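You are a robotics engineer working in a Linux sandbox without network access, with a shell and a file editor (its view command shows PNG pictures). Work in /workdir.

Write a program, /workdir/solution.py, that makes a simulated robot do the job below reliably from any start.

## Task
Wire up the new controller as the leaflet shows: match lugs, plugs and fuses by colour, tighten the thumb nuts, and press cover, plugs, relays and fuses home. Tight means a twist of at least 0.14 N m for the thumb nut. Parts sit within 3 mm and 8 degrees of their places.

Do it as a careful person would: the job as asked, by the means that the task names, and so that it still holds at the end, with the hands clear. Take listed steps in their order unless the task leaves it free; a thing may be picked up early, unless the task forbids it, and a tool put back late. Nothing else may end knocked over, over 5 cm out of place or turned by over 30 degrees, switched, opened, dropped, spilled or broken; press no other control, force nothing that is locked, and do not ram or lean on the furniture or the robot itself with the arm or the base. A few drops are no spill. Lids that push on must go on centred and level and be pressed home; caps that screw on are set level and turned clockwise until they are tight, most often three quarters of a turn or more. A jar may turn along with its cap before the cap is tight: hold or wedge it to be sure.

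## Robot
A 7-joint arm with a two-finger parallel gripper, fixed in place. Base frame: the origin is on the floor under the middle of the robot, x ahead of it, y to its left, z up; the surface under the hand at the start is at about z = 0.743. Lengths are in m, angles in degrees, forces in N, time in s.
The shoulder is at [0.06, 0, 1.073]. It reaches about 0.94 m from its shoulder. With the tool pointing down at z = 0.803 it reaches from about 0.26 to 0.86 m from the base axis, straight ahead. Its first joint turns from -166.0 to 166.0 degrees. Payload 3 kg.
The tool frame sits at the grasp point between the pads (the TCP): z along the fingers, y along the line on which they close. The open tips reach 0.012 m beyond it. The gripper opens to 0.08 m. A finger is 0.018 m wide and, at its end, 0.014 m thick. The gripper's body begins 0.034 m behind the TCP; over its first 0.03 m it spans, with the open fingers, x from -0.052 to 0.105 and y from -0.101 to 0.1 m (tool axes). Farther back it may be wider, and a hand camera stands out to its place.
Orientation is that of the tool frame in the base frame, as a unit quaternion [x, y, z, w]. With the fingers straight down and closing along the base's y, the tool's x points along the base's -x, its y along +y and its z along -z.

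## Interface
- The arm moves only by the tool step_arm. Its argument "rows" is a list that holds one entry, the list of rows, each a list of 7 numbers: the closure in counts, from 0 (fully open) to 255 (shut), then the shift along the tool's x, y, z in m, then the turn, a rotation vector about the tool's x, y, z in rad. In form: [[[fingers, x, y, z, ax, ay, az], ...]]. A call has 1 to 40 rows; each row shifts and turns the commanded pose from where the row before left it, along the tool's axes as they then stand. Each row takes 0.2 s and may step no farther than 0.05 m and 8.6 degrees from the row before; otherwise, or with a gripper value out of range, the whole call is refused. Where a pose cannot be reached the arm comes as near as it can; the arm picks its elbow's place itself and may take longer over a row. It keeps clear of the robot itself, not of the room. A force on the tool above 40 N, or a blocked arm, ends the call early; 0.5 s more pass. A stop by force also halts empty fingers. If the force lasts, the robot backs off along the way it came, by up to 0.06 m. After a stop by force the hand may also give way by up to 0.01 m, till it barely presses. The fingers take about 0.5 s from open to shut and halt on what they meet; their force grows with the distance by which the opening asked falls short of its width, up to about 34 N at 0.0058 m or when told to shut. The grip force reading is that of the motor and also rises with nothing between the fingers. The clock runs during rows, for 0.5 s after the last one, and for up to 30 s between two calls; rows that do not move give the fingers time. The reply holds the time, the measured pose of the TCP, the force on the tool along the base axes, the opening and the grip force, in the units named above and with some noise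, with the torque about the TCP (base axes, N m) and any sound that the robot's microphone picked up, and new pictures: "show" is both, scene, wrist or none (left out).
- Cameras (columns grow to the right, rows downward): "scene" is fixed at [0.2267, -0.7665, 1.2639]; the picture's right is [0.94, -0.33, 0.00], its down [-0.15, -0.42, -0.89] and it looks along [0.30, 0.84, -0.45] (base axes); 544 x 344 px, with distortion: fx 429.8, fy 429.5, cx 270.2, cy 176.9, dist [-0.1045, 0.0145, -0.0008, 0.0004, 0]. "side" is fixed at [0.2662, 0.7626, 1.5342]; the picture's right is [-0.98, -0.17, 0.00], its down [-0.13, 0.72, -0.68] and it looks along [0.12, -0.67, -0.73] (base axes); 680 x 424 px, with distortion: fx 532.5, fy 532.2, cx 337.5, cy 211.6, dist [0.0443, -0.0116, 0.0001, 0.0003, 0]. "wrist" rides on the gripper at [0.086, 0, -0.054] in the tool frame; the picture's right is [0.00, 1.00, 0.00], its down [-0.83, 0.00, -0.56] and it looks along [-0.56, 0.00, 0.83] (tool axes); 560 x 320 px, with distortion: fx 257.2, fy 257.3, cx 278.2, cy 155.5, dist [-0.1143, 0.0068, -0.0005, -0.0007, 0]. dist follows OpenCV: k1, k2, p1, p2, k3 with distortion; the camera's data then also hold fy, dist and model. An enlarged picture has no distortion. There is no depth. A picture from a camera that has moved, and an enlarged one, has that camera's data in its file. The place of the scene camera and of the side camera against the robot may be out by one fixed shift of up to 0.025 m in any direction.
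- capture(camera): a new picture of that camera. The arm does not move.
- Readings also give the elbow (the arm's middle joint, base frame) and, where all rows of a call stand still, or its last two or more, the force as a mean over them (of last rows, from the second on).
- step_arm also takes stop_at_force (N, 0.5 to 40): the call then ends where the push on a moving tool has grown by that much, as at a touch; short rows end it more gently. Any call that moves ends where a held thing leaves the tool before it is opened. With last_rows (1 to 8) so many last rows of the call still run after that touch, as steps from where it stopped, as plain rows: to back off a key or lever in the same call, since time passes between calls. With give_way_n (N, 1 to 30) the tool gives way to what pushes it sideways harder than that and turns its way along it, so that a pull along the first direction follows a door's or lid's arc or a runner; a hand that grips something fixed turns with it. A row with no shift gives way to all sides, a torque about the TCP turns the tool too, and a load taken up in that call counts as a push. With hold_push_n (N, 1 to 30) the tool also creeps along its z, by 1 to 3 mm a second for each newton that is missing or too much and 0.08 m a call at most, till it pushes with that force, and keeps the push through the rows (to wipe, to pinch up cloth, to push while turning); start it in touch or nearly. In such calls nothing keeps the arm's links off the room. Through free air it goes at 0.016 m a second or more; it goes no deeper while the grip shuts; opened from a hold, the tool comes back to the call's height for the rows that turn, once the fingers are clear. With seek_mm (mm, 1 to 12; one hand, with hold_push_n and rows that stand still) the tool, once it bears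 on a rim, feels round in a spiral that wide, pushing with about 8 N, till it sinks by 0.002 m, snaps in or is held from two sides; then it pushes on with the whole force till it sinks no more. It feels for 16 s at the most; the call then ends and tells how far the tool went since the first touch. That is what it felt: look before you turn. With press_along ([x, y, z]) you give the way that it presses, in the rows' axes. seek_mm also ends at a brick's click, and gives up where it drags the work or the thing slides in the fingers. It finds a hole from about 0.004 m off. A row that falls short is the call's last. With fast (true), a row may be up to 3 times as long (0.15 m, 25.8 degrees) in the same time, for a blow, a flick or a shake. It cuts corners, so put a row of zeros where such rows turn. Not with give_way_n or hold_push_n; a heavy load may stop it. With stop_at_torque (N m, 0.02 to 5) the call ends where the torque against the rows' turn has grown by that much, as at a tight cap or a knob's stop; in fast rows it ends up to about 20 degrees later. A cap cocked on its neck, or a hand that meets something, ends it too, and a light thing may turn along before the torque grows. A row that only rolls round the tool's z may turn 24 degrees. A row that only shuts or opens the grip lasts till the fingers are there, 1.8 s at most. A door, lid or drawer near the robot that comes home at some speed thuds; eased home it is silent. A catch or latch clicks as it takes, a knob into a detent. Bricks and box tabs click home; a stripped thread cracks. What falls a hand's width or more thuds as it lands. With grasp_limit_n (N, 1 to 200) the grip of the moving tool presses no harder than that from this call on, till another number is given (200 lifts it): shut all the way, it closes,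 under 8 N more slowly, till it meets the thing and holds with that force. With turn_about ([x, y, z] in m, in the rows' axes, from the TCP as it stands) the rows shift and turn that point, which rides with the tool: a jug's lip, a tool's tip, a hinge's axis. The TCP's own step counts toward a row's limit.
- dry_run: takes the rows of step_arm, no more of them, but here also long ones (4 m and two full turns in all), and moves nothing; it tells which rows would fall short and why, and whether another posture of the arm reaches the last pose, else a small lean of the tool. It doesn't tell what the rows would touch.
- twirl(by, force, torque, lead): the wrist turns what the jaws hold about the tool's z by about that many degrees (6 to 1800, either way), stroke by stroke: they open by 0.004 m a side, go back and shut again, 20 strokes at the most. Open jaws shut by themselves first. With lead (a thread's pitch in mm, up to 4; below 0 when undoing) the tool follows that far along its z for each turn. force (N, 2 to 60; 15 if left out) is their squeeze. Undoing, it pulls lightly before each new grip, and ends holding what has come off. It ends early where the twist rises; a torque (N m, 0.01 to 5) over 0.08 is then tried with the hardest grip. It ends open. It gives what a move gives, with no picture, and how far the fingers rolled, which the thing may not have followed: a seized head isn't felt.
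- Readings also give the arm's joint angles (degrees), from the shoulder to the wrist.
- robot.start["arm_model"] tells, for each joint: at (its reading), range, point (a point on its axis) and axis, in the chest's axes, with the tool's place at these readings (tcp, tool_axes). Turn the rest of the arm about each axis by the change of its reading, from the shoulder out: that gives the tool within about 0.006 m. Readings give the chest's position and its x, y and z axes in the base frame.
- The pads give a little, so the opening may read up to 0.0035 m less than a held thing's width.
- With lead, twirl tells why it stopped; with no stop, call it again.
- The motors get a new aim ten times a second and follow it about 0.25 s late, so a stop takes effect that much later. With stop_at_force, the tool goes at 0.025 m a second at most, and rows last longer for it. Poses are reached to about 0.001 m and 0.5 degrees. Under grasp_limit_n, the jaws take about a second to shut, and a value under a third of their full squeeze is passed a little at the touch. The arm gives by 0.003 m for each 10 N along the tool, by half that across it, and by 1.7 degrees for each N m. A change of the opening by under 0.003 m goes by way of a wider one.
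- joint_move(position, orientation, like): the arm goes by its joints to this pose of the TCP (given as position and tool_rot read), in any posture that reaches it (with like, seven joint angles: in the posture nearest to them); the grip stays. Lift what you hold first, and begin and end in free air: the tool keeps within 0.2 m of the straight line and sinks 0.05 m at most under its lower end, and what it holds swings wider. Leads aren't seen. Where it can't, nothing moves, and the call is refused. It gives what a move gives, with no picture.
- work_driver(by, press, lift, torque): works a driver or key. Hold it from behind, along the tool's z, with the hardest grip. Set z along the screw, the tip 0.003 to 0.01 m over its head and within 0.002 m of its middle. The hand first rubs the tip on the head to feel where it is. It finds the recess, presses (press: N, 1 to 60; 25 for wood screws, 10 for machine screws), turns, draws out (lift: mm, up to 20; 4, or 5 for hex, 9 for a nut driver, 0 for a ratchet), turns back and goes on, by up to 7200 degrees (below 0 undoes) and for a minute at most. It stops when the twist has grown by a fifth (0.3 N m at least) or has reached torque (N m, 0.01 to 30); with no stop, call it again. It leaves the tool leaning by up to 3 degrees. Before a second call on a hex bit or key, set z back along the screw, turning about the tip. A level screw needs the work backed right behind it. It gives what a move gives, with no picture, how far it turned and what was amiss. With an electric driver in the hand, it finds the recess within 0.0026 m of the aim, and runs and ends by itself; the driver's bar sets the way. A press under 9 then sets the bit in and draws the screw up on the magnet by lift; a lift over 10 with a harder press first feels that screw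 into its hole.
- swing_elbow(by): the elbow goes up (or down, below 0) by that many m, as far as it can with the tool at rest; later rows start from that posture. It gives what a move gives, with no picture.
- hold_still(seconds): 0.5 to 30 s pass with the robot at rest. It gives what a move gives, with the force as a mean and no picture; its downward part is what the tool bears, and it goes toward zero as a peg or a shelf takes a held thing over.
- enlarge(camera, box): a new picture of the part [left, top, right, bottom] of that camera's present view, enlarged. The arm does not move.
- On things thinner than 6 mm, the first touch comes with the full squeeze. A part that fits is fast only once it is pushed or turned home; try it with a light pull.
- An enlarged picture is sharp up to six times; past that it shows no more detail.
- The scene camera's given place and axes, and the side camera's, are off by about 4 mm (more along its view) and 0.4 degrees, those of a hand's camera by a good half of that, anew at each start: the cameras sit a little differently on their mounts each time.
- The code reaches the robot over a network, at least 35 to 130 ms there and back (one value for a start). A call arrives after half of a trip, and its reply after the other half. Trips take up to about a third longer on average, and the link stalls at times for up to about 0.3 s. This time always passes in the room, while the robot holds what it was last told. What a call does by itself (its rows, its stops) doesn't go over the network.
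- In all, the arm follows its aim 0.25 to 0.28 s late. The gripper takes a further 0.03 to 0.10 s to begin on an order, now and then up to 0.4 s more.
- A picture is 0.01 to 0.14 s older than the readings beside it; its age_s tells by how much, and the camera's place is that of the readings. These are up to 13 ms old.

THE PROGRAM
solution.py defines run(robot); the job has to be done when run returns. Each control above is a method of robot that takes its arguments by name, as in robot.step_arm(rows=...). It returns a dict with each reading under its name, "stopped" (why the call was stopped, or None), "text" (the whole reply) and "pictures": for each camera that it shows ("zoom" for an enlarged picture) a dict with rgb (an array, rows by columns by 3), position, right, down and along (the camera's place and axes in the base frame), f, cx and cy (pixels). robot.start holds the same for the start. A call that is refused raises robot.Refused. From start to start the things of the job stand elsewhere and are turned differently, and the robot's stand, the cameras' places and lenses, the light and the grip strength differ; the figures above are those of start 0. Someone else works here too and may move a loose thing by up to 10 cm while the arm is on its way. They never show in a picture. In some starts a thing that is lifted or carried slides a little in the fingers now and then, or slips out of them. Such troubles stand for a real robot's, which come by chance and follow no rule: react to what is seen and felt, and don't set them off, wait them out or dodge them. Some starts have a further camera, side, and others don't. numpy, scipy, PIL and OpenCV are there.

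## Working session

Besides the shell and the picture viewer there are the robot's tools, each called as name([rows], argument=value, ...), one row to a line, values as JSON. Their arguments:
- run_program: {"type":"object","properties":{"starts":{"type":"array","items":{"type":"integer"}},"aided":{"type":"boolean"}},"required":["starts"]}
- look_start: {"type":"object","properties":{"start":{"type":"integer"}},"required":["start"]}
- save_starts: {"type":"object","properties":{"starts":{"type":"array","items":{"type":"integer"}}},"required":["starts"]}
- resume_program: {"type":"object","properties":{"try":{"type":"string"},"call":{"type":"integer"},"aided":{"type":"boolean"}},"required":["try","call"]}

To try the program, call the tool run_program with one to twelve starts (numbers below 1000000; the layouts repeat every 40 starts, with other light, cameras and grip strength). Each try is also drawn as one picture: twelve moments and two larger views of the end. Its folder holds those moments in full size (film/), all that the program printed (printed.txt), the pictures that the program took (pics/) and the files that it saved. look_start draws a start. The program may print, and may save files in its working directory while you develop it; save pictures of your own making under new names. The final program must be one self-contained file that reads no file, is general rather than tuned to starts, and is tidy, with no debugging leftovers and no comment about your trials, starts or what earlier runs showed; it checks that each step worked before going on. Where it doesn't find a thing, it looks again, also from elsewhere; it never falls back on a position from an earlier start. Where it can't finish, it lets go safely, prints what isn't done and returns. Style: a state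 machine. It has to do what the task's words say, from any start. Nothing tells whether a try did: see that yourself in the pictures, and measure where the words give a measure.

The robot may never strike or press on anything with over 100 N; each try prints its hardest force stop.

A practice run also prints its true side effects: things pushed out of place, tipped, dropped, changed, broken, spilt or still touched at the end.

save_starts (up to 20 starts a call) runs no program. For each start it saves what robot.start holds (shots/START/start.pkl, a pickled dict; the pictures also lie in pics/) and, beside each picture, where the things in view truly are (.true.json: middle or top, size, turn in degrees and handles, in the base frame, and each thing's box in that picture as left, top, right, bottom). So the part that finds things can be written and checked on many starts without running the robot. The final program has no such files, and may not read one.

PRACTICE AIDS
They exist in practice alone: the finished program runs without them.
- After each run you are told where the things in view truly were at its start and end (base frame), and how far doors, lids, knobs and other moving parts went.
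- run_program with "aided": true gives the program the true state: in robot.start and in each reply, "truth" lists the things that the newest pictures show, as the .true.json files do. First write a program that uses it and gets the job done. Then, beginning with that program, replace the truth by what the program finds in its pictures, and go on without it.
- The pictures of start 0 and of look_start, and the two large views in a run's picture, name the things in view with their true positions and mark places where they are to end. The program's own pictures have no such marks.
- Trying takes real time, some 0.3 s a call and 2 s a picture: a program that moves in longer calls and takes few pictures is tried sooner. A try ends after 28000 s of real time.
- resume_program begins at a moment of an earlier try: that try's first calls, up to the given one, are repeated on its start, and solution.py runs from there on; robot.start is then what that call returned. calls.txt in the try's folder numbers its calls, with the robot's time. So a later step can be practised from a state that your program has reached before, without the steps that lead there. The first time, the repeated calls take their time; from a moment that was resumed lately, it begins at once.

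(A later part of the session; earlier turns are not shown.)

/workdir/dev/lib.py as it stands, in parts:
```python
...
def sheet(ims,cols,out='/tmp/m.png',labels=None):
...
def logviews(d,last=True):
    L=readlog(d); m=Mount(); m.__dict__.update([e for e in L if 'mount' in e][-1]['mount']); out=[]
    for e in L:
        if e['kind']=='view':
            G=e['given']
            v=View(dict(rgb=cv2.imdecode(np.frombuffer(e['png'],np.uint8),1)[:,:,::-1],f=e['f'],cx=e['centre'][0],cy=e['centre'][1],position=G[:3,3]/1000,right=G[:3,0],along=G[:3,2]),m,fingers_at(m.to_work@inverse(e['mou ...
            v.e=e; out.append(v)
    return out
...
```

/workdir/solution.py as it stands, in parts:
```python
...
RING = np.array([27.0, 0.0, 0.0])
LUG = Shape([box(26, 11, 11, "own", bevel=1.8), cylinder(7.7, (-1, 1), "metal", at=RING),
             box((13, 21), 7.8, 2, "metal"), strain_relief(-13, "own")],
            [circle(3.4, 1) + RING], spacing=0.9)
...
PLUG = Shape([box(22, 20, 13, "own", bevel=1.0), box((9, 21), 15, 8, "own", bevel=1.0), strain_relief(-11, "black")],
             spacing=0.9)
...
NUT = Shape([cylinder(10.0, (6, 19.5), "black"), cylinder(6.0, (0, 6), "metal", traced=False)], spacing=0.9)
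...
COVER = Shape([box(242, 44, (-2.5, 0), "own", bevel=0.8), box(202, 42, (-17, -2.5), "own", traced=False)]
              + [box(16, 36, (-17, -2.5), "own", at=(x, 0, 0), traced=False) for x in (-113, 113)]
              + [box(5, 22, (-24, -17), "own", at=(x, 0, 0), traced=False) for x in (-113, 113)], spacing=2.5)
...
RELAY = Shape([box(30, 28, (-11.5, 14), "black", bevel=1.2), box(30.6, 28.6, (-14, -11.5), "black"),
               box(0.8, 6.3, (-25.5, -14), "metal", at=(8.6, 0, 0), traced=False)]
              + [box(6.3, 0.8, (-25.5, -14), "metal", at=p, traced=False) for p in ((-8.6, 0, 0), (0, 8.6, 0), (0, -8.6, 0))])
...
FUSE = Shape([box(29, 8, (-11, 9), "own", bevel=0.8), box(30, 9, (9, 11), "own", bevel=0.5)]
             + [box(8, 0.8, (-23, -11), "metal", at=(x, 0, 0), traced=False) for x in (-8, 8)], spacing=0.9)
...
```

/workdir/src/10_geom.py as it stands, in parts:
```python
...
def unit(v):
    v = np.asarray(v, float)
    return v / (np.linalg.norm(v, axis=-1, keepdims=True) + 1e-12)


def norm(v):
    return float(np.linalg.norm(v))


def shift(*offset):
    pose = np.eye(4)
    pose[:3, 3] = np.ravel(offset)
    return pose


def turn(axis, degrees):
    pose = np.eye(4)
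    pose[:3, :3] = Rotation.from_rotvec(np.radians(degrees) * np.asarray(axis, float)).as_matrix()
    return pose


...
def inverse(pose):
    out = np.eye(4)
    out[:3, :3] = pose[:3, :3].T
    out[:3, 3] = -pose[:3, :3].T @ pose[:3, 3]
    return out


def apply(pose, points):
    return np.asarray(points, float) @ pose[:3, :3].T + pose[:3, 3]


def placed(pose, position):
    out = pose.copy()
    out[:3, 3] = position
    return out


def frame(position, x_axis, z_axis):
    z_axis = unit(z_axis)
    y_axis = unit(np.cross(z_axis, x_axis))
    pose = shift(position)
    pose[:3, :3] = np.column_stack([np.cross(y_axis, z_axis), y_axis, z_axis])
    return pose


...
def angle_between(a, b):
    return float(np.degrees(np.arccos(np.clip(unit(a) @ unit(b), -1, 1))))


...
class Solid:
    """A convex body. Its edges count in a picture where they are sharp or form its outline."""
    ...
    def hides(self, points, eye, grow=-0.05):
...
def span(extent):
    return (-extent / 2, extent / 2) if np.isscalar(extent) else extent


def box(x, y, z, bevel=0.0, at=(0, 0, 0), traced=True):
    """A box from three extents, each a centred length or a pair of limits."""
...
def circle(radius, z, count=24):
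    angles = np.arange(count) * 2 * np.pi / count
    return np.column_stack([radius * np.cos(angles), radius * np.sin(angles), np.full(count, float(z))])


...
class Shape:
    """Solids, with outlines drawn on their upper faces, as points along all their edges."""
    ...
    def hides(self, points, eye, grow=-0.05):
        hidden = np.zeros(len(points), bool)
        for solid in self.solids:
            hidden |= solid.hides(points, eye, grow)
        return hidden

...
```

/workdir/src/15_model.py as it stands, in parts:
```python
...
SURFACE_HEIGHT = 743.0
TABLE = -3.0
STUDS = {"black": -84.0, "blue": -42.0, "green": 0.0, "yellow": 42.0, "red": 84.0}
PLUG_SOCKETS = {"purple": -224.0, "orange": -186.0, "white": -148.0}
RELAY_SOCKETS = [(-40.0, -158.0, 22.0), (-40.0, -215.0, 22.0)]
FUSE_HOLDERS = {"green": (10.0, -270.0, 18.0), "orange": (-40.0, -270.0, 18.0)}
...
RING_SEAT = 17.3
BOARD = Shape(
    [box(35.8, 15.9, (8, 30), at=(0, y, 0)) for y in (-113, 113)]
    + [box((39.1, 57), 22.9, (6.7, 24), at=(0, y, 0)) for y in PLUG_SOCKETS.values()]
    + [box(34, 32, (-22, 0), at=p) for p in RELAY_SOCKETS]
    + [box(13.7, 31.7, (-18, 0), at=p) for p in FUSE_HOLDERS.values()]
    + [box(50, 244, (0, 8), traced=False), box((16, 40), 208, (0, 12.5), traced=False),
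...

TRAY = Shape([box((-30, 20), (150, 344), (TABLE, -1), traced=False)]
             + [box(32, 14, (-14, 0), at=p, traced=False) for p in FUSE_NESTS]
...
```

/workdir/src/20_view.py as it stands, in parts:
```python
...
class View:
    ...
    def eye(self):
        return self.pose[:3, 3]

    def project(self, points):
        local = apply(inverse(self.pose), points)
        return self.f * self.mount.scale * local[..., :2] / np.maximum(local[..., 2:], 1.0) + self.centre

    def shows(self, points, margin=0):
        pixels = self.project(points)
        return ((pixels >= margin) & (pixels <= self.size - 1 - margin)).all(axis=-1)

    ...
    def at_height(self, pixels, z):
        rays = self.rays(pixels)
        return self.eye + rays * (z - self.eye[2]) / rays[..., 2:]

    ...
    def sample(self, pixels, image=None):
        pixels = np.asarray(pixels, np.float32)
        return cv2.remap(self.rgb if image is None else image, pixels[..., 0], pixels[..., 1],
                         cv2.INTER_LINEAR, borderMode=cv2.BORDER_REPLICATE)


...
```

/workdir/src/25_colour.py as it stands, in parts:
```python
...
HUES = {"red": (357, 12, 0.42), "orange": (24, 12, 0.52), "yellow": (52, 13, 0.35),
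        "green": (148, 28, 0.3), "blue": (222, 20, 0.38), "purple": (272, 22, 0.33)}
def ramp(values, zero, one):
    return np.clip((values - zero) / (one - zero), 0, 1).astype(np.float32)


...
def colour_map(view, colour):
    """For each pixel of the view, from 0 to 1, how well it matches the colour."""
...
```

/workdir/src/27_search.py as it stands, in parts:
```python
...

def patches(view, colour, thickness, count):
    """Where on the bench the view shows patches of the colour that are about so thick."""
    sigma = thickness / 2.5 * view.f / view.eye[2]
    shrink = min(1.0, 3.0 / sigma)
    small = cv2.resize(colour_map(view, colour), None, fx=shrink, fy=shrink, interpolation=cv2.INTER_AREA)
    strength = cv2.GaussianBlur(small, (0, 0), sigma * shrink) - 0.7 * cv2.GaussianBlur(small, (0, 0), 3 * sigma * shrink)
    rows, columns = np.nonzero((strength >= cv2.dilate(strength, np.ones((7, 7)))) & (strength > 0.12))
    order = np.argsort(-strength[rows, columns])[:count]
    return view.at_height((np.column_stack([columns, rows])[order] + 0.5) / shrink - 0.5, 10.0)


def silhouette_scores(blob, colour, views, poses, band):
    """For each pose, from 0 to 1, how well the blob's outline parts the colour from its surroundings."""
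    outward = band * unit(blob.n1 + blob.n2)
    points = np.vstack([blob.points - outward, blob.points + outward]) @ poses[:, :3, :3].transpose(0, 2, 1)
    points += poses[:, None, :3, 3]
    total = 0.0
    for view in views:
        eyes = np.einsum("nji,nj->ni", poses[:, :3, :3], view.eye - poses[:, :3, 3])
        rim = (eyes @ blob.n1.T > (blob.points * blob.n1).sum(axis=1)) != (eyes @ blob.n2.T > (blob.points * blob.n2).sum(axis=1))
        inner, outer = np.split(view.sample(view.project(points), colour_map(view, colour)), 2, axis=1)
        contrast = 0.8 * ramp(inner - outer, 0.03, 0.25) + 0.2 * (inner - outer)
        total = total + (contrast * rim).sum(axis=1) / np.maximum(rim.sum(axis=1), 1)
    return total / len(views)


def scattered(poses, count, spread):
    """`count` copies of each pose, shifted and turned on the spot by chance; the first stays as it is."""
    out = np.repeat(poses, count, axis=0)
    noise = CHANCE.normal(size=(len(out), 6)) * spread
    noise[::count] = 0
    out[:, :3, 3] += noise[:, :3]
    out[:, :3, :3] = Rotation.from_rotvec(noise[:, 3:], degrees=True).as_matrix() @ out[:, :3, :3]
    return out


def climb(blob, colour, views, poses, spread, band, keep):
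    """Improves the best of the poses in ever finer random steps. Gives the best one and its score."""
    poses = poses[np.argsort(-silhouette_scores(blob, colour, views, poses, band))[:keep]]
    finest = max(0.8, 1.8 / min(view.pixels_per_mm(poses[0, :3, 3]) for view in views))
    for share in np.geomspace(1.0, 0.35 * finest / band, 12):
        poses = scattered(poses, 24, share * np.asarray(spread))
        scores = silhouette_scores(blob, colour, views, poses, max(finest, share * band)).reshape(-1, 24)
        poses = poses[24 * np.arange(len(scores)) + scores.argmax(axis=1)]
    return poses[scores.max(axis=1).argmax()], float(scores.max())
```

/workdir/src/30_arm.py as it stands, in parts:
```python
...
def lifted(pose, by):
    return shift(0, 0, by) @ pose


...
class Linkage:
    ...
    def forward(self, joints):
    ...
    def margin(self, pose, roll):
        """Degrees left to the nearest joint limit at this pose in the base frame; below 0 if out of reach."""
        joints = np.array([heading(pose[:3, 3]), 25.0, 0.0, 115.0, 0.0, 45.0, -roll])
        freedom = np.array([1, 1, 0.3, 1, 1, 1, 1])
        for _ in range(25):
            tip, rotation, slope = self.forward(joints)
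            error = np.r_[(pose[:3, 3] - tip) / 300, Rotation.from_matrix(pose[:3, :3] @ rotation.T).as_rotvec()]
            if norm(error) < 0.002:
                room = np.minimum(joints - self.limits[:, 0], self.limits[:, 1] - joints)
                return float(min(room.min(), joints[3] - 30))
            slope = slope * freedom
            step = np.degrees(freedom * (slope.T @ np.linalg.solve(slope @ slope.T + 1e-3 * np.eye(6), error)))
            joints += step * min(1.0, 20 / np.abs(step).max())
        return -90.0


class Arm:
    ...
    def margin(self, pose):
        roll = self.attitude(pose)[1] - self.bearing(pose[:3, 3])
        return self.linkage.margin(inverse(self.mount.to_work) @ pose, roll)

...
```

```bash
cd /workdir && python3 - <<'E'
s=open('src/27_search.py').read()
a=s.index('def patches'); b=s.index('def scattered')
s=s[:a]+'''def body_map(view, colour, lettered):
    """The colour's map, with white lettering painted over if the part bears any."""
    if not lettered:
        return colour_map(view, colour)
    if (colour, lettered) not in view.maps:
        size = 2 * int(1.6 * view.f / view.eye[2] + 0.5) + 1
        brush = cv2.getStructuringElement(cv2.MORPH_ELLIPSE, (size, size))
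        view.maps[colour, lettered] = cv2.morphologyEx(colour_map(view, colour), cv2.MORPH_CLOSE, brush)
    return view.maps[colour, lettered]


def patches(part, view):
    """Where on the bench the view shows patches of the part's colour and thickness, the clearest first."""
    sigma = part.thickness / 2.5 * view.f / view.eye[2]
    shrink = min(1.0, 3.0 / sigma)
    small = cv2.resize(body_map(view, part.colour, part.lettered), None, fx=shrink, fy=shrink, interpolation=cv2.INTER_AREA)
    strength = cv2.GaussianBlur(small, (0, 0), sigma * shrink) - 0.7 * cv2.GaussianBlur(small, (0, 0), 3 * sigma * shrink)
    rows, columns = np.nonzero((strength >= cv2.dilate(strength, np.ones((7, 7)))) & (strength > 0.12))
    order = np.argsort(-strength[rows, columns])
    return view.at_height((np.column_stack([columns, rows])[order] + 0.5) / shrink - 0.5, 10.0)


def silhouette_scores(part, views, poses, band):
    """For each pose, from 0 to 1, how well the part's outline divides its colour from the surroundings."""
    blob = part.blob
    outward = band * unit(blob.n1 + blob.n2)
    probes = np.vstack([(blob.points + blob.corners.mean(axis=0)) / 2, blob.points - outward, blob.points + outward])
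    probes = probes @ poses[:, :3, :3].transpose(0, 2, 1) + poses[:, None, :3, 3]
    total = 0.0
    for view in views:
        eyes = np.einsum("nji,nj->ni", poses[:, :3, :3], view.eye - poses[:, :3, 3])
        front1, front2 = (eyes @ n.T > (blob.points * n).sum(axis=1) for n in (blob.n1, blob.n2))
        rim = front1 != front2
        core, inner, outer = np.split(view.sample(view.project(probes), body_map(view, part.colour, part.lettered)), 3, axis=1)
        step = (np.minimum(core + 0.1, inner) - outer) / np.maximum(core.max(axis=1, keepdims=True), 0.4)
        total = total + ((0.6 * ramp(step, 0.05, 0.45) + 0.4 * step) * rim).sum(axis=1) / np.maximum(rim.sum(axis=1), 1)
    return total / len(views)


'''+s[b:]
s=s.replace('def climb(blob, colour, views','def climb(part, views').replace('silhouette_scores(blob, colour, views','silhouette_scores(part, views')
s+='''

def sightings(part, view, allowed):
    """Resting poses in which the view may show the part, with their scores, the likeliest first."""
    middle, size = part.blob.corners.mean(axis=0), np.ptp(part.blob.corners, axis=0).max()
    spots = patches(part, view)
    found = []
    for spot in spots[allowed(spots)][:20]:
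        heights = [apply(rest, middle)[2] for rest in part.rests]
        poses = np.array([shift(view.at_height(view.project(spot), z) - apply(rest, middle)) @ rest
                          for rest, z in zip(part.rests, heights)])
        step = part.thickness / 5
        found.append(climb(part, [view], scattered(poses, int(12 * size), (size / 6, size / 6, 0, 0, 0, 180)),
                           (step, step, 0, 0, 0, 125 * step / size), part.thickness / 3, 4))
    kept = []
    for pose, score in sorted(found, key=lambda f: -f[1]):
        if allowed(pose[:3, 3]) and all(norm((pose - other)[:2, 3]) > 10 for other, _ in kept):
            kept.append((pose, score))
    return kept
'''
open('src/27_search.py','w').write(s)

s=open('src/30_arm.py').read()
s=s.replace('''        freedom = np.array([1, 1, 0.3, 1, 1, 1, 1])
        for _ in range(25):
            tip, rotation, slope = self.forward(joints)
''','''        for _ in range(25):
            tip, rotation, slope = self.forward(joints)
            room = np.minimum(joints - self.limits[:, 0], self.limits[:, 1] - joints)
''').replace('''                room = np.minimum(joints - self.limits[:, 0], self.limits[:, 1] - joints)
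                return float(min(room.min(), joints[3] - 30))
            slope = slope * freedom
''','''                return float(min(room.min(), joints[3] - 24, 80 - abs(joints[4]), 60 - abs(joints[2])))
            freedom = np.array([1, 1, 0.3, 1, 1, np.clip(room[5] / 30, 0.1, 1), 1])
            slope = slope * freedom
''')
open('src/30_arm.py','w').write(s)

s=open('src/15_model.py').read()
s+='''

def grid(xs, ys, zs):
    return np.array(list(itertools.product(xs, ys, zs)), float)


# Points on the underside of the hand, and for each the finger (-1, 1) or the body (0) that it belongs to.
FINGER_POINTS = np.vstack([grid(np.linspace(-8.8, 8.8, 5), np.linspace(0, 13.5, 4), [12.2])] + [
    grid((-half, 0, half), (inner, (inner + outer) / 2, outer), [z])
    for z, half, inner, outer in ((3, 8.8, 0, 14), (-6, 8.8, 0, 14.5), (-16, 9.4, 9, 18.5), (-26, 10, 10, 22.5))])
BODY_POINTS = np.vstack(
    [grid(xs, np.linspace(-101, 101, 23), [z]) for xs, z in (((-18, 0, 18), -35), ((-25, 25), -68), ((-32, 32), -100))]
    + [grid([x], np.linspace(-24, 24, 5), [z]) for x, z in ((-35, -34), (-52.5, -45.6), (-48, -75))]
    + [grid([x], (-14, 0, 14), [z]) for x, z in ((105, -60), (94, -46), (78, -48), (60, -72))])
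HAND_POINTS = np.vstack([FINGER_POINTS, FINGER_POINTS * (1, -1, 1), BODY_POINTS])
HAND_SIDES = np.repeat([1, -1, 0], [len(FINGER_POINTS), len(FINGER_POINTS), len(BODY_POINTS)])
'''
open('src/15_model.py','w').write(s)
E
cat > src/42_terrain.py <<'E'
# --------------------------------------------------------------------------- what stands on the bench

def disc(diameter):
    return cv2.getStructuringElement(cv2.MORPH_ELLIPSE, (diameter, diameter))


class Terrain:
    """Heights over the bench on a millimetre grid: the bare ground, what is fixed, and loose things as last seen."""

    CORNER = np.array([-260, -520])
    SIZE = np.array([780, 1200])

    def __init__(self):
        self.ground = np.full(self.SIZE[::-1], TABLE, np.float32)
        self.stamp(self.ground, PLATE)
        self.fixed = self.ground.copy()
        self.stamp(self.fixed, BOARD)
        self.stamp(self.fixed, LEAFLET)
        self.built_on = self.fixed > self.ground
        self.stamp(self.fixed, TRAY)
        self.loose = self.ground.copy()
        self.felt = self.ground.copy()
        self.seen = np.zeros(self.ground.shape, bool)
        self.x, self.y = np.meshgrid(*[c + np.arange(n, dtype=np.float32) for c, n in zip(self.CORNER, self.SIZE)])

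    def cells(self, points):
        return np.clip(np.rint(np.asarray(points)[..., :2] - self.CORNER), 0, self.SIZE - 1).astype(np.int32)

    def read(self, layer, points):
        cells = self.cells(points)
        return layer[cells[..., 1], cells[..., 0]]

    def stamp(self, layer, shape, pose=np.eye(4)):
        for solid in shape.solids:
            corners = apply(pose, solid.corners)
            inside = cv2.fillConvexPoly(np.zeros(layer.shape, np.uint8), cv2.convexHull(self.cells(corners)), 1) > 0
            layer[inside] = np.maximum(layer[inside], corners[:, 2].max())

    def install(self, shape, pose):
        before = self.fixed.copy()
        self.stamp(self.fixed, shape, pose)
        self.built_on |= self.fixed > before

    def is_open(self, points):
        """Whether a loose part can lie there."""
        return ~self.read(self.built_on, points) & (np.asarray(points)[..., 0] > BENCH_FRONT - 8)

    def survey(self, view, shape=None, pose=None):
        """Notes the loose things in a view from above, all but the given one. Their width tells their height."""
        points = np.dstack([self.x, self.y, self.fixed])
        pixels = view.project(points)
        shown = view.shows(points) & (pixels[..., 1] - view.centre[1] < 0.24 * view.f)
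        black = view.sample(pixels, body_map(view, "black", True)) > 0.68
        black &= (np.abs(self.y - BENCH_SEAM) > 9) & (self.x > BENCH_FRONT)
        coloured = view.sample(pixels, np.max([colour_map(view, c) for c in HUES], axis=0)) > 0.5
        counted = shown & ~self.built_on
        if shape:
            near = np.hypot(self.x - pose[0, 3], self.y - pose[1, 3]) < np.abs(shape.corners).max() + 40
            counted[near] &= ~shape.hides(apply(inverse(pose), points[near]), apply(inverse(pose), view.eye), 2.5)
        height = np.zeros(self.ground.shape, np.float32)
        for mask, sizes in ((black, ((3, 4.6), (9, 11), (17, 20), (27, 40))), (coloured, ((3, 4.6), (7, 12), (33, 24)))):
            for width, tall in sizes:
                thick = cv2.morphologyEx((mask & counted).astype(np.uint8), cv2.MORPH_OPEN, disc(width))
                height = np.maximum(height, np.float32(tall) * thick)
        height[(height > 10) & (self.fixed > 10)] = 29
        self.loose[shown] = (self.fixed + height)[shown]
        self.seen |= shown

    def relief(self, margin):
        """All heights, each spread sideways by the margin."""
        return cv2.dilate(np.maximum.reduce([self.fixed, self.loose, self.felt]), disc(2 * margin + 1))

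    def intrusion(self, relief, hands, openings):
        """How far each of the hand's poses would have to rise to be clear of the relief."""
        points = HAND_POINTS @ hands[:, :3, :3].transpose(0, 2, 1) + hands[:, None, :3, 3]
        points += HAND_SIDES[:, None] * (np.reshape(openings, (-1, 1)) / 2 * hands[:, :3, 1])[:, None]
        return (self.read(relief, points) - points[..., 2]).max(axis=1)

    def free_spots(self, count):
        """Places on the bare ground with much room around them."""
        level = cv2.dilate(self.ground, disc(57)) == cv2.erode(self.ground, disc(57))
        level &= (self.x > BENCH_FRONT + 45) & (self.y < BENCH_SEAM - 40) & (cv2.erode(self.seen.astype(np.uint8), disc(61)) > 0)
        room = cv2.distanceTransform((self.relief(0) < self.ground + 3).astype(np.uint8), cv2.DIST_L2, 5)
        merit = np.where(level & (room > 38), np.minimum(room, 90) - 0.1 * np.abs(self.x) + 100, 0).astype(np.float32)
        spots = []
        while len(spots) < count and merit.max() > 0:
            row, column = np.unravel_index(merit.argmax(), merit.shape)
            spots.append(np.array([self.x[row, column], self.y[row, column], self.ground[row, column]], float))
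            cv2.circle(merit, (int(column), int(row)), 70, 0.0, -1)
        return spots
E
python3 - <<'E'
s=open('/workdir/src/15_model.py').read()
s=s.replace('TABLE = -3.0\n','TABLE = -3.0\nBENCH_FRONT = -125.0\nBENCH_SEAM = 370.0\n')
s=s.replace('TRAY = Shape','''PLATE = Shape([box((-80, 355), (-300, 135), (TABLE, 0), traced=False), box((40, 355), (135, 250), (TABLE, 0), traced=False)])
LEAFLET = Shape([box((372, 500), 430, (0, 250), traced=False)])
TRAY = Shape''')
open('/workdir/src/15_model.py','w').write(s)
E
cat > src/45_plan.py <<'E'
# --------------------------------------------------------------------------- choosing a grip

class Grip:
    """A way to take a part: the hand's pose, its opening, and where the part will then sit in the hand."""

    def __init__(self, hand, held, width, opening, cost):
        self.hand, self.held, self.width, self.opening, self.cost = hand, held, width, opening, cost


def grip_frames(axis, angles, pads):
    """Hand poses in a part's frame that close along the axis, with the pads' middle at each of the points."""
    first = -Z if abs(axis[2]) < 0.5 else Y
    frames = [frame(0 * Z, np.cross(axis, along), along) for along in (apply(turn(axis, a), first) for a in angles)]
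    return np.array([shift(pad) @ pose @ shift(0, 0, -3) for pose in frames for pad in pads])


def lean_of(hands):
    return np.degrees(np.arccos(np.clip(-hands[..., 2, 2], -1, 1)))


class Planner:
    """Finds a grip that is clear of everything and within reach, where the part lies and where it is to go."""

    LEAST_PAD_AREA = 28.0

    def __init__(self, arm, terrain, part):
        self.arm, self.terrain, self.part = arm, terrain, part
        self.near, self.wide = terrain.relief(1), terrain.relief(3)
        self.known = {}

    def reaches(self, hand):
        key = tuple(np.rint(hand[:3] * (20, 20, 20, 0.04)).ravel())
        if key not in self.known:
            self.known[key] = self.arm.margin(hand) > 3 and self.arm.margin(lifted(hand, 60)) > 1
        return self.known[key]

    def grips(self, pose):
        """All ways to take the part at this pose, the best first."""
        found = []
        for twin in self.part.symmetries:
            for frames, width, extra in self.part.grip_sets:
                found += self.grips_of_set(pose @ twin, frames, width, extra)
        return sorted(found, key=lambda grip: grip.cost)

    def grips_of_set(self, pose, frames, width, extra):
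        across = (pose @ frames[0])[:3, 1]
        slope = 90 - angle_between(across, Z)
        askew = slope - np.clip(slope, -self.part.most_roll, self.part.most_roll)
        if abs(askew) > 36:
            return []
        aligned = placed(turn(unit(np.cross(across, Z)), -askew) @ pose, pose[:3, 3])
        hands = aligned @ frames
        hands = hands[lean_of(hands) < 53]
        if not len(hands):
            return []
        body = apply(pose, self.part.grip_points)
        spanned = max(width, np.ptp(body @ hands[0, :3, 1]))
        rise = np.maximum(0, self.terrain.intrusion(self.near, hands, spanned + 3) + 0.9)
        hands[:, 2, 3] += rise
        crowding = np.clip(self.terrain.intrusion(self.wide, hands, spanned + 9), 0, 10)
        local = (body - hands[:, None, :3, 3]) @ hands[:, :3, :3]
        share = ((np.abs(local[..., 0]) < 8.8) & (np.abs(local[..., 2] - 3) < 9.2)).mean(axis=1)
        extent = np.ptp(self.part.grip_points, axis=0)
        area = share * extent.prod() / (extent @ np.abs(frames[0, :3, 1]))
        cost = extra + 250 / (area + 1) + 0.3 * crowding + 0.15 * abs(askew) + 0.03 * lean_of(hands)
        for failed in self.part.failed_grips:
            cost += 4 * (np.abs(hands - failed)[:, :3] * (3, 3, 3, 0.1) < 1).all(axis=(1, 2))
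        return [Grip(hands[i], inverse(hands[i]) @ aligned, width, spanned + (4 if crowding[i] > 0 else 9), cost[i])
                for i in np.flatnonzero(area > self.LEAST_PAD_AREA)]

    def route(self, grips, goals, most_lean):
        """The best of the grips and goals, as (cost, grip, goal), or None."""
        options = []
        holds = np.array([inverse(grip.held) for grip in grips]).reshape(-1, 4, 4)
        widths = np.array([grip.width for grip in grips])
        for goal in goals:
            hands = goal @ holds
            index = np.flatnonzero((lean_of(hands) < most_lean) & (np.abs(hands[:, 2, 1]) < 0.2))
            index = index[self.terrain.intrusion(self.terrain.fixed, hands[index], widths[index] + 4) < -0.5]
            crowding = np.clip(self.terrain.intrusion(self.wide, hands[index], widths[index] + 4) + 2, 0, 12)
            options += [(grips[i].cost + 0.3 * c + 0.04 * lean_of(hands[i]), grips[i], goal) for i, c in zip(index, crowding)]
        for cost, grip, goal in sorted(options, key=lambda option: option[0]):
            if self.reaches(grip.hand) and self.reaches(goal @ inverse(grip.held)):
                return cost, grip, goal
        return None
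E
cat > src/50_kinds.py <<'E'
# --------------------------------------------------------------------------- the parts and how each goes in

def filling(x, y, z):
    return grid(*[np.linspace(*span(extent), 9) for extent in (x, y, z)])


def spiral(step, rings):
    """Sideways offsets to try in turn, from none outwards."""
    return [np.zeros(3)] + [p for ring in range(1, rings + 1) for p in circle(ring * step, 0, 6 * ring)]


class Part:
    """A loose part, what is known of it, and its place."""

    lettered = False
    tumbles = False
    symmetries = [np.eye(4)]
    lookalikes = [np.eye(4)]
    most_roll = 0.0
    most_lean = 12.0
    squeeze = 200
    slack = (3, 3, 1.5, 5, 5, 8)
    field = 100.0

    def __init__(self, name, colour, seat):
        self.name, self.colour, self.seat = name, colour, seat
        self.last_seen = None
        self.failed_grips = []
        self.setbacks = 0


class Lug(Part):
    shape, blob, thickness = LUG, Shape([box(26, 10, 10)], spacing=3), 11.0
    rests = [shift(0, 0, 5.5)]
    lookalikes = [np.eye(4), turn(Z, 180)]
    haunts = [(150, 150), (260, 130)]
    grip_points = filling(24, 11, 8)
    grip_sets = [(grip_frames(side * Y, [0], [(-8.8, 0, 5.2)]), 11.2, 0.0 if side < 0 else 1.5) for side in (-1, 1)]
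    field = 125.0

    def __init__(self, colour):
        super().__init__(f"{colour} lug", colour, shift(0, STUDS[colour], RING_SEAT + 1) @ turn(Z, 180) @ shift(-RING))


class Nut(Part):
    shape, blob, thickness = NUT, Shape([Solid(np.vstack([circle(10.5, z, 12) for z in (6, 19.7)]))], spacing=5), 21.0
    rests = [shift(0, 0, TABLE)]
    symmetries = [turn(Z, angle) for angle in range(0, 360, 15)]
    haunts = [(-30, 200), (-30, -50)]
    grip_points = filling(14, 14, (6, 19.7))
    grip_sets = [(grip_frames(Y, [0], [(0, 0, 17.2)]), 20.6, 0.0)]
    slack = (3, 3, 3, 0.5, 0.5, 0.01)
    field = 80.0

    def __init__(self, stud):
        super().__init__(f"thumb nut on the {stud} stud", "black", shift(0, STUDS[stud], RING_SEAT + 2.1))


class Cover(Part):
    shape, blob, thickness = COVER, Shape([box(242, 44, (-3, 0))], spacing=8), 44.0
    rests = [shift(0, 0, 24 + TABLE)]
    symmetries = [np.eye(4), turn(Z, 180)]
    haunts = [(210, 360)]
    grip_points = filling(30, 44, (-17, 0))
    grip_sets = [(grip_frames(Y, [0], [(0, 0, -3)]), 44.0, 0.0)]
    slack = (4, 4, 2, 1, 1, 3)
    field = 330.0

    def __init__(self):
        super().__init__("cover", "yellow", shift(0, 0, 47) @ turn(Z, 90))


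class Plug(Part):
    shape, thickness = PLUG, 20.0
    blob = Shape([Solid(np.vstack([box(22, 20, 12).corners, box((9, 21), 15, 8).corners]))], spacing=4)
    rests = [shift(0, 0, 6.5)]
    lookalikes = [np.eye(4), shift(10, 0, 0) @ turn(Z, 180)]
    haunts = [(160, -200)]
    grip_points = filling(20, 20, 11)
    grip_sets = [(grip_frames(side * Y, [0], [(-1, 0, 4.5)]), 20.0, 0.0 if side < 0 else 1.5) for side in (-1, 1)]

    def __init__(self, colour):
        super().__init__(f"{colour} plug", colour, shift(68, PLUG_SOCKETS[colour], 15.3) @ turn(Z, 180))


class Relay(Part):
    shape, blob, thickness = RELAY, Shape([box(29, 29, 28.5)], spacing=6), 29.0
    lettered = tumbles = True
    rests = [shift(0, 0, z) for z in (11.5, 22.5, 28)]
    haunts = [(0, 290)]

    def __init__(self, number):
        super().__init__(f"relay {number + 1}", "black", shift(RELAY_SOCKETS[number]) @ shift(0, 0, 14.2))


class Fuse(Part):
    shape, blob, thickness = FUSE, Shape([box(29, 8, 22)], spacing=4), 13.0
    lettered = tumbles = True
    rests = [shift(0, 0, 25), shift(0, 0, 3) @ turn(X, 90), shift(0, 0, 12) @ turn(X, 45), shift(0, 0, 12) @ turn(Y, 90)]
    haunts = [(0, 190)]

    def __init__(self, colour):
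        super().__init__(f"{colour} fuse", colour, shift(FUSE_HOLDERS[colour]) @ shift(0, 0, 11))
E
cat > dev/t_find.py <<'E'
from lib import *
import time
T=Terrain(); ims=[]
for s in (0,3,4,9,16,18,19,30):
    V=[v for v in logviews(f'/workdir/runs/010_start{s}') if 'locate' not in v.e['where']]; t=time.time(); o=f'{s}: '
    for i,ps,n in ((0,[Plug(c) for c in PLUG_SOCKETS],2),(1,[Lug(c) for c in STUDS],2),(2,[Cover()],1),(3,[Nut('red')],7),(3,[Relay(0)],4),(3,[Fuse(c) for c in FUSE_HOLDERS],2)):
        o+=f' {type(ps[0]).__name__} '+' '.join('/'.join(f'{q*100:.0f}' for _,q in sightings(p,V[i],T.is_open)[:n]) or '-' for p in ps)
    print(o,round(time.time()-t))
    if s in (0,3,9,19):
        T=Terrain(); t=time.time()
        for v in V[:4]: T.survey(v)
        im=cv2.applyColorMap(np.clip((T.relief(0)+3)*5.5,0,255).astype(np.uint8),cv2.COLORMAP_TURBO)
        for p in T.free_spots(6): cv2.circle(im,tuple(map(int,T.cells(p))),5,(255,255,255),-1)
        ims.append(cv2.resize(im.transpose(1,0,2)[::-1,::-1][120:680],None,fx=.6,fy=.6,interpolation=cv2.INTER_AREA)); print(time.time()-t)
sheet(ims,2)
E
cd dev; python3 t_find.py
```

```text
0:  Plug 85 89 71/36 Lug 67/60 93/49 91/50 86/49 93/48 Cover 93 Nut 84/78/71/61/54/50/46 Relay 38/33/32/30 Fuse 87 95/42 2
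0.9186010360717773
3:  Plug 87 83 83/37 Lug 71/57 76/43 92/42 93/52 79/42 Cover 85 Nut 90/87/82/70/70/46/46 Relay 51/37/36/31 Fuse 98/54 46 2
0.908421516418457
4:  Plug 86 80 82/37 Lug 71/59 85/54 92/49 93/52 93/45 Cover 72 Nut 90/85/84/76/56/49/49 Relay 72/33/31/30 Fuse 100/52 98/31 2
9:  Plug 86 88 60/39 Lug 58/53 93/43 90/50 71/52 79/45 Cover 92 Nut 90/87/81/73/56/51/51 Relay 64/62/62/41 Fuse 99/53 96 2
0.9208486080169678
16:  Plug 87 84 77/39 Lug 58/58 92/42 79/56 78/55 90/47 Cover 85 Nut 91/80/75/72/72/51/51 Relay 74/59/51/38 Fuse 98 97 2
18:  Plug 88 87 73/42 Lug 60/59 91/43 81/50 85/51 44/42 Cover 90 Nut 85/85/84/70/54/52/50 Relay 65/55/44/44 Fuse 93/23 69/61 2
19:  Plug 85 89 84/50 Lug 57/52 76/60 84/64 63/53 63/45 Cover 90 Nut 90/88/85/74/50/48/47 Relay 55/43/32/30 Fuse 100/52 76 2
0.9553585052490234
30:  Plug 84 79 75/34 Lug 67/65 93/45 87/40 85/53 74/43 Cover 88 Nut 88/88/75/71/59/56/49 Relay 49/42/41/33 Fuse 97/47 74 2
```

View /tmp/m.png

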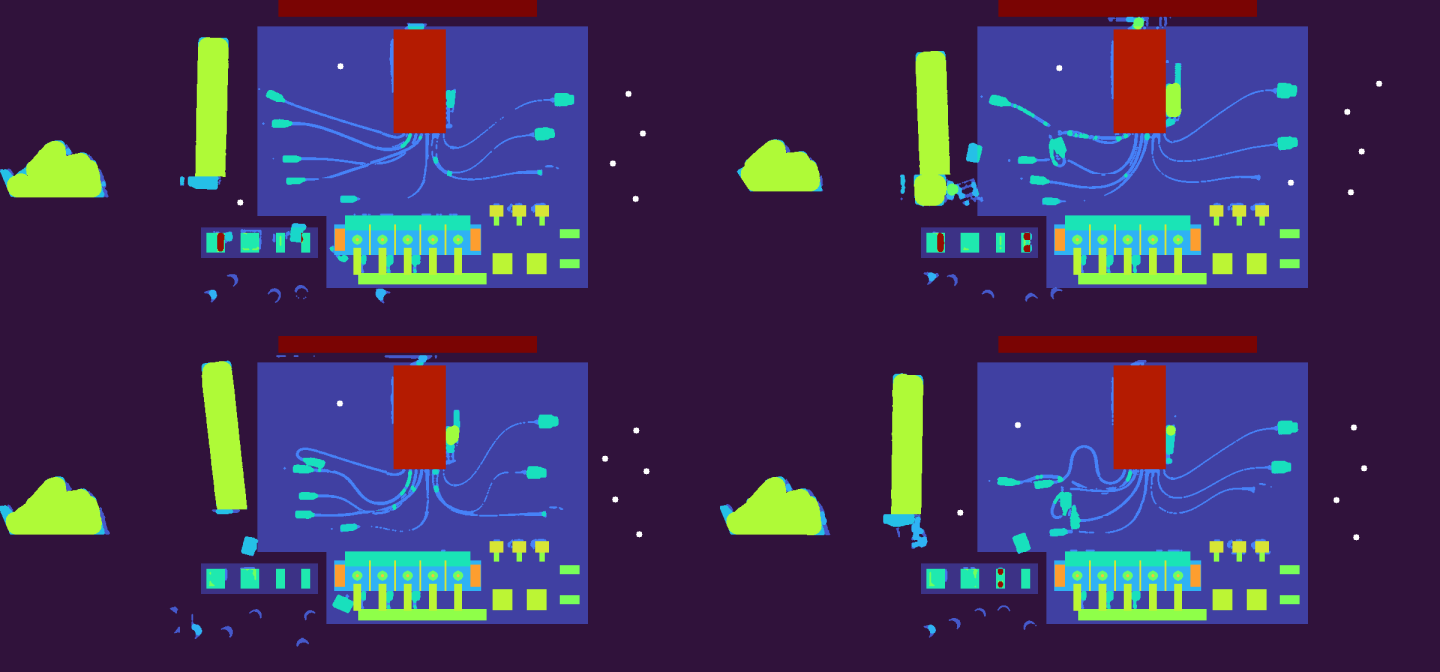

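```bash
cd /workdir/dev; python3 - <<'E'
from lib import *
ims=[]
for s,i in ((0,3),(4,3),(9,3),(0,7),(4,7),(30,1)):
    V=[v for v in logviews(f'/workdir/runs/010_start{s}') if 'locate' not in v.e['where']]; v=V[i]
    val=cv2.GaussianBlur(v.rgb/v.mount.cast,(0,0),.6).max(2)
    ims.append(cv2.resize(cv2.applyColorMap(np.clip(val,0,255).astype(np.uint8),cv2.COLORMAP_TURBO)[::-1,::-1],None,fx=.8,fy=.8))
bar=cv2.applyColorMap(np.tile(np.linspace(0,255,448).astype(np.uint8),(12,1)),cv2.COLORMAP_TURBO); bar[:,(np.arange(0,255,25)*448//255)]=255; ims[0][:12]=bar
sheet(ims,3)
E
```

```text
(no output)
```

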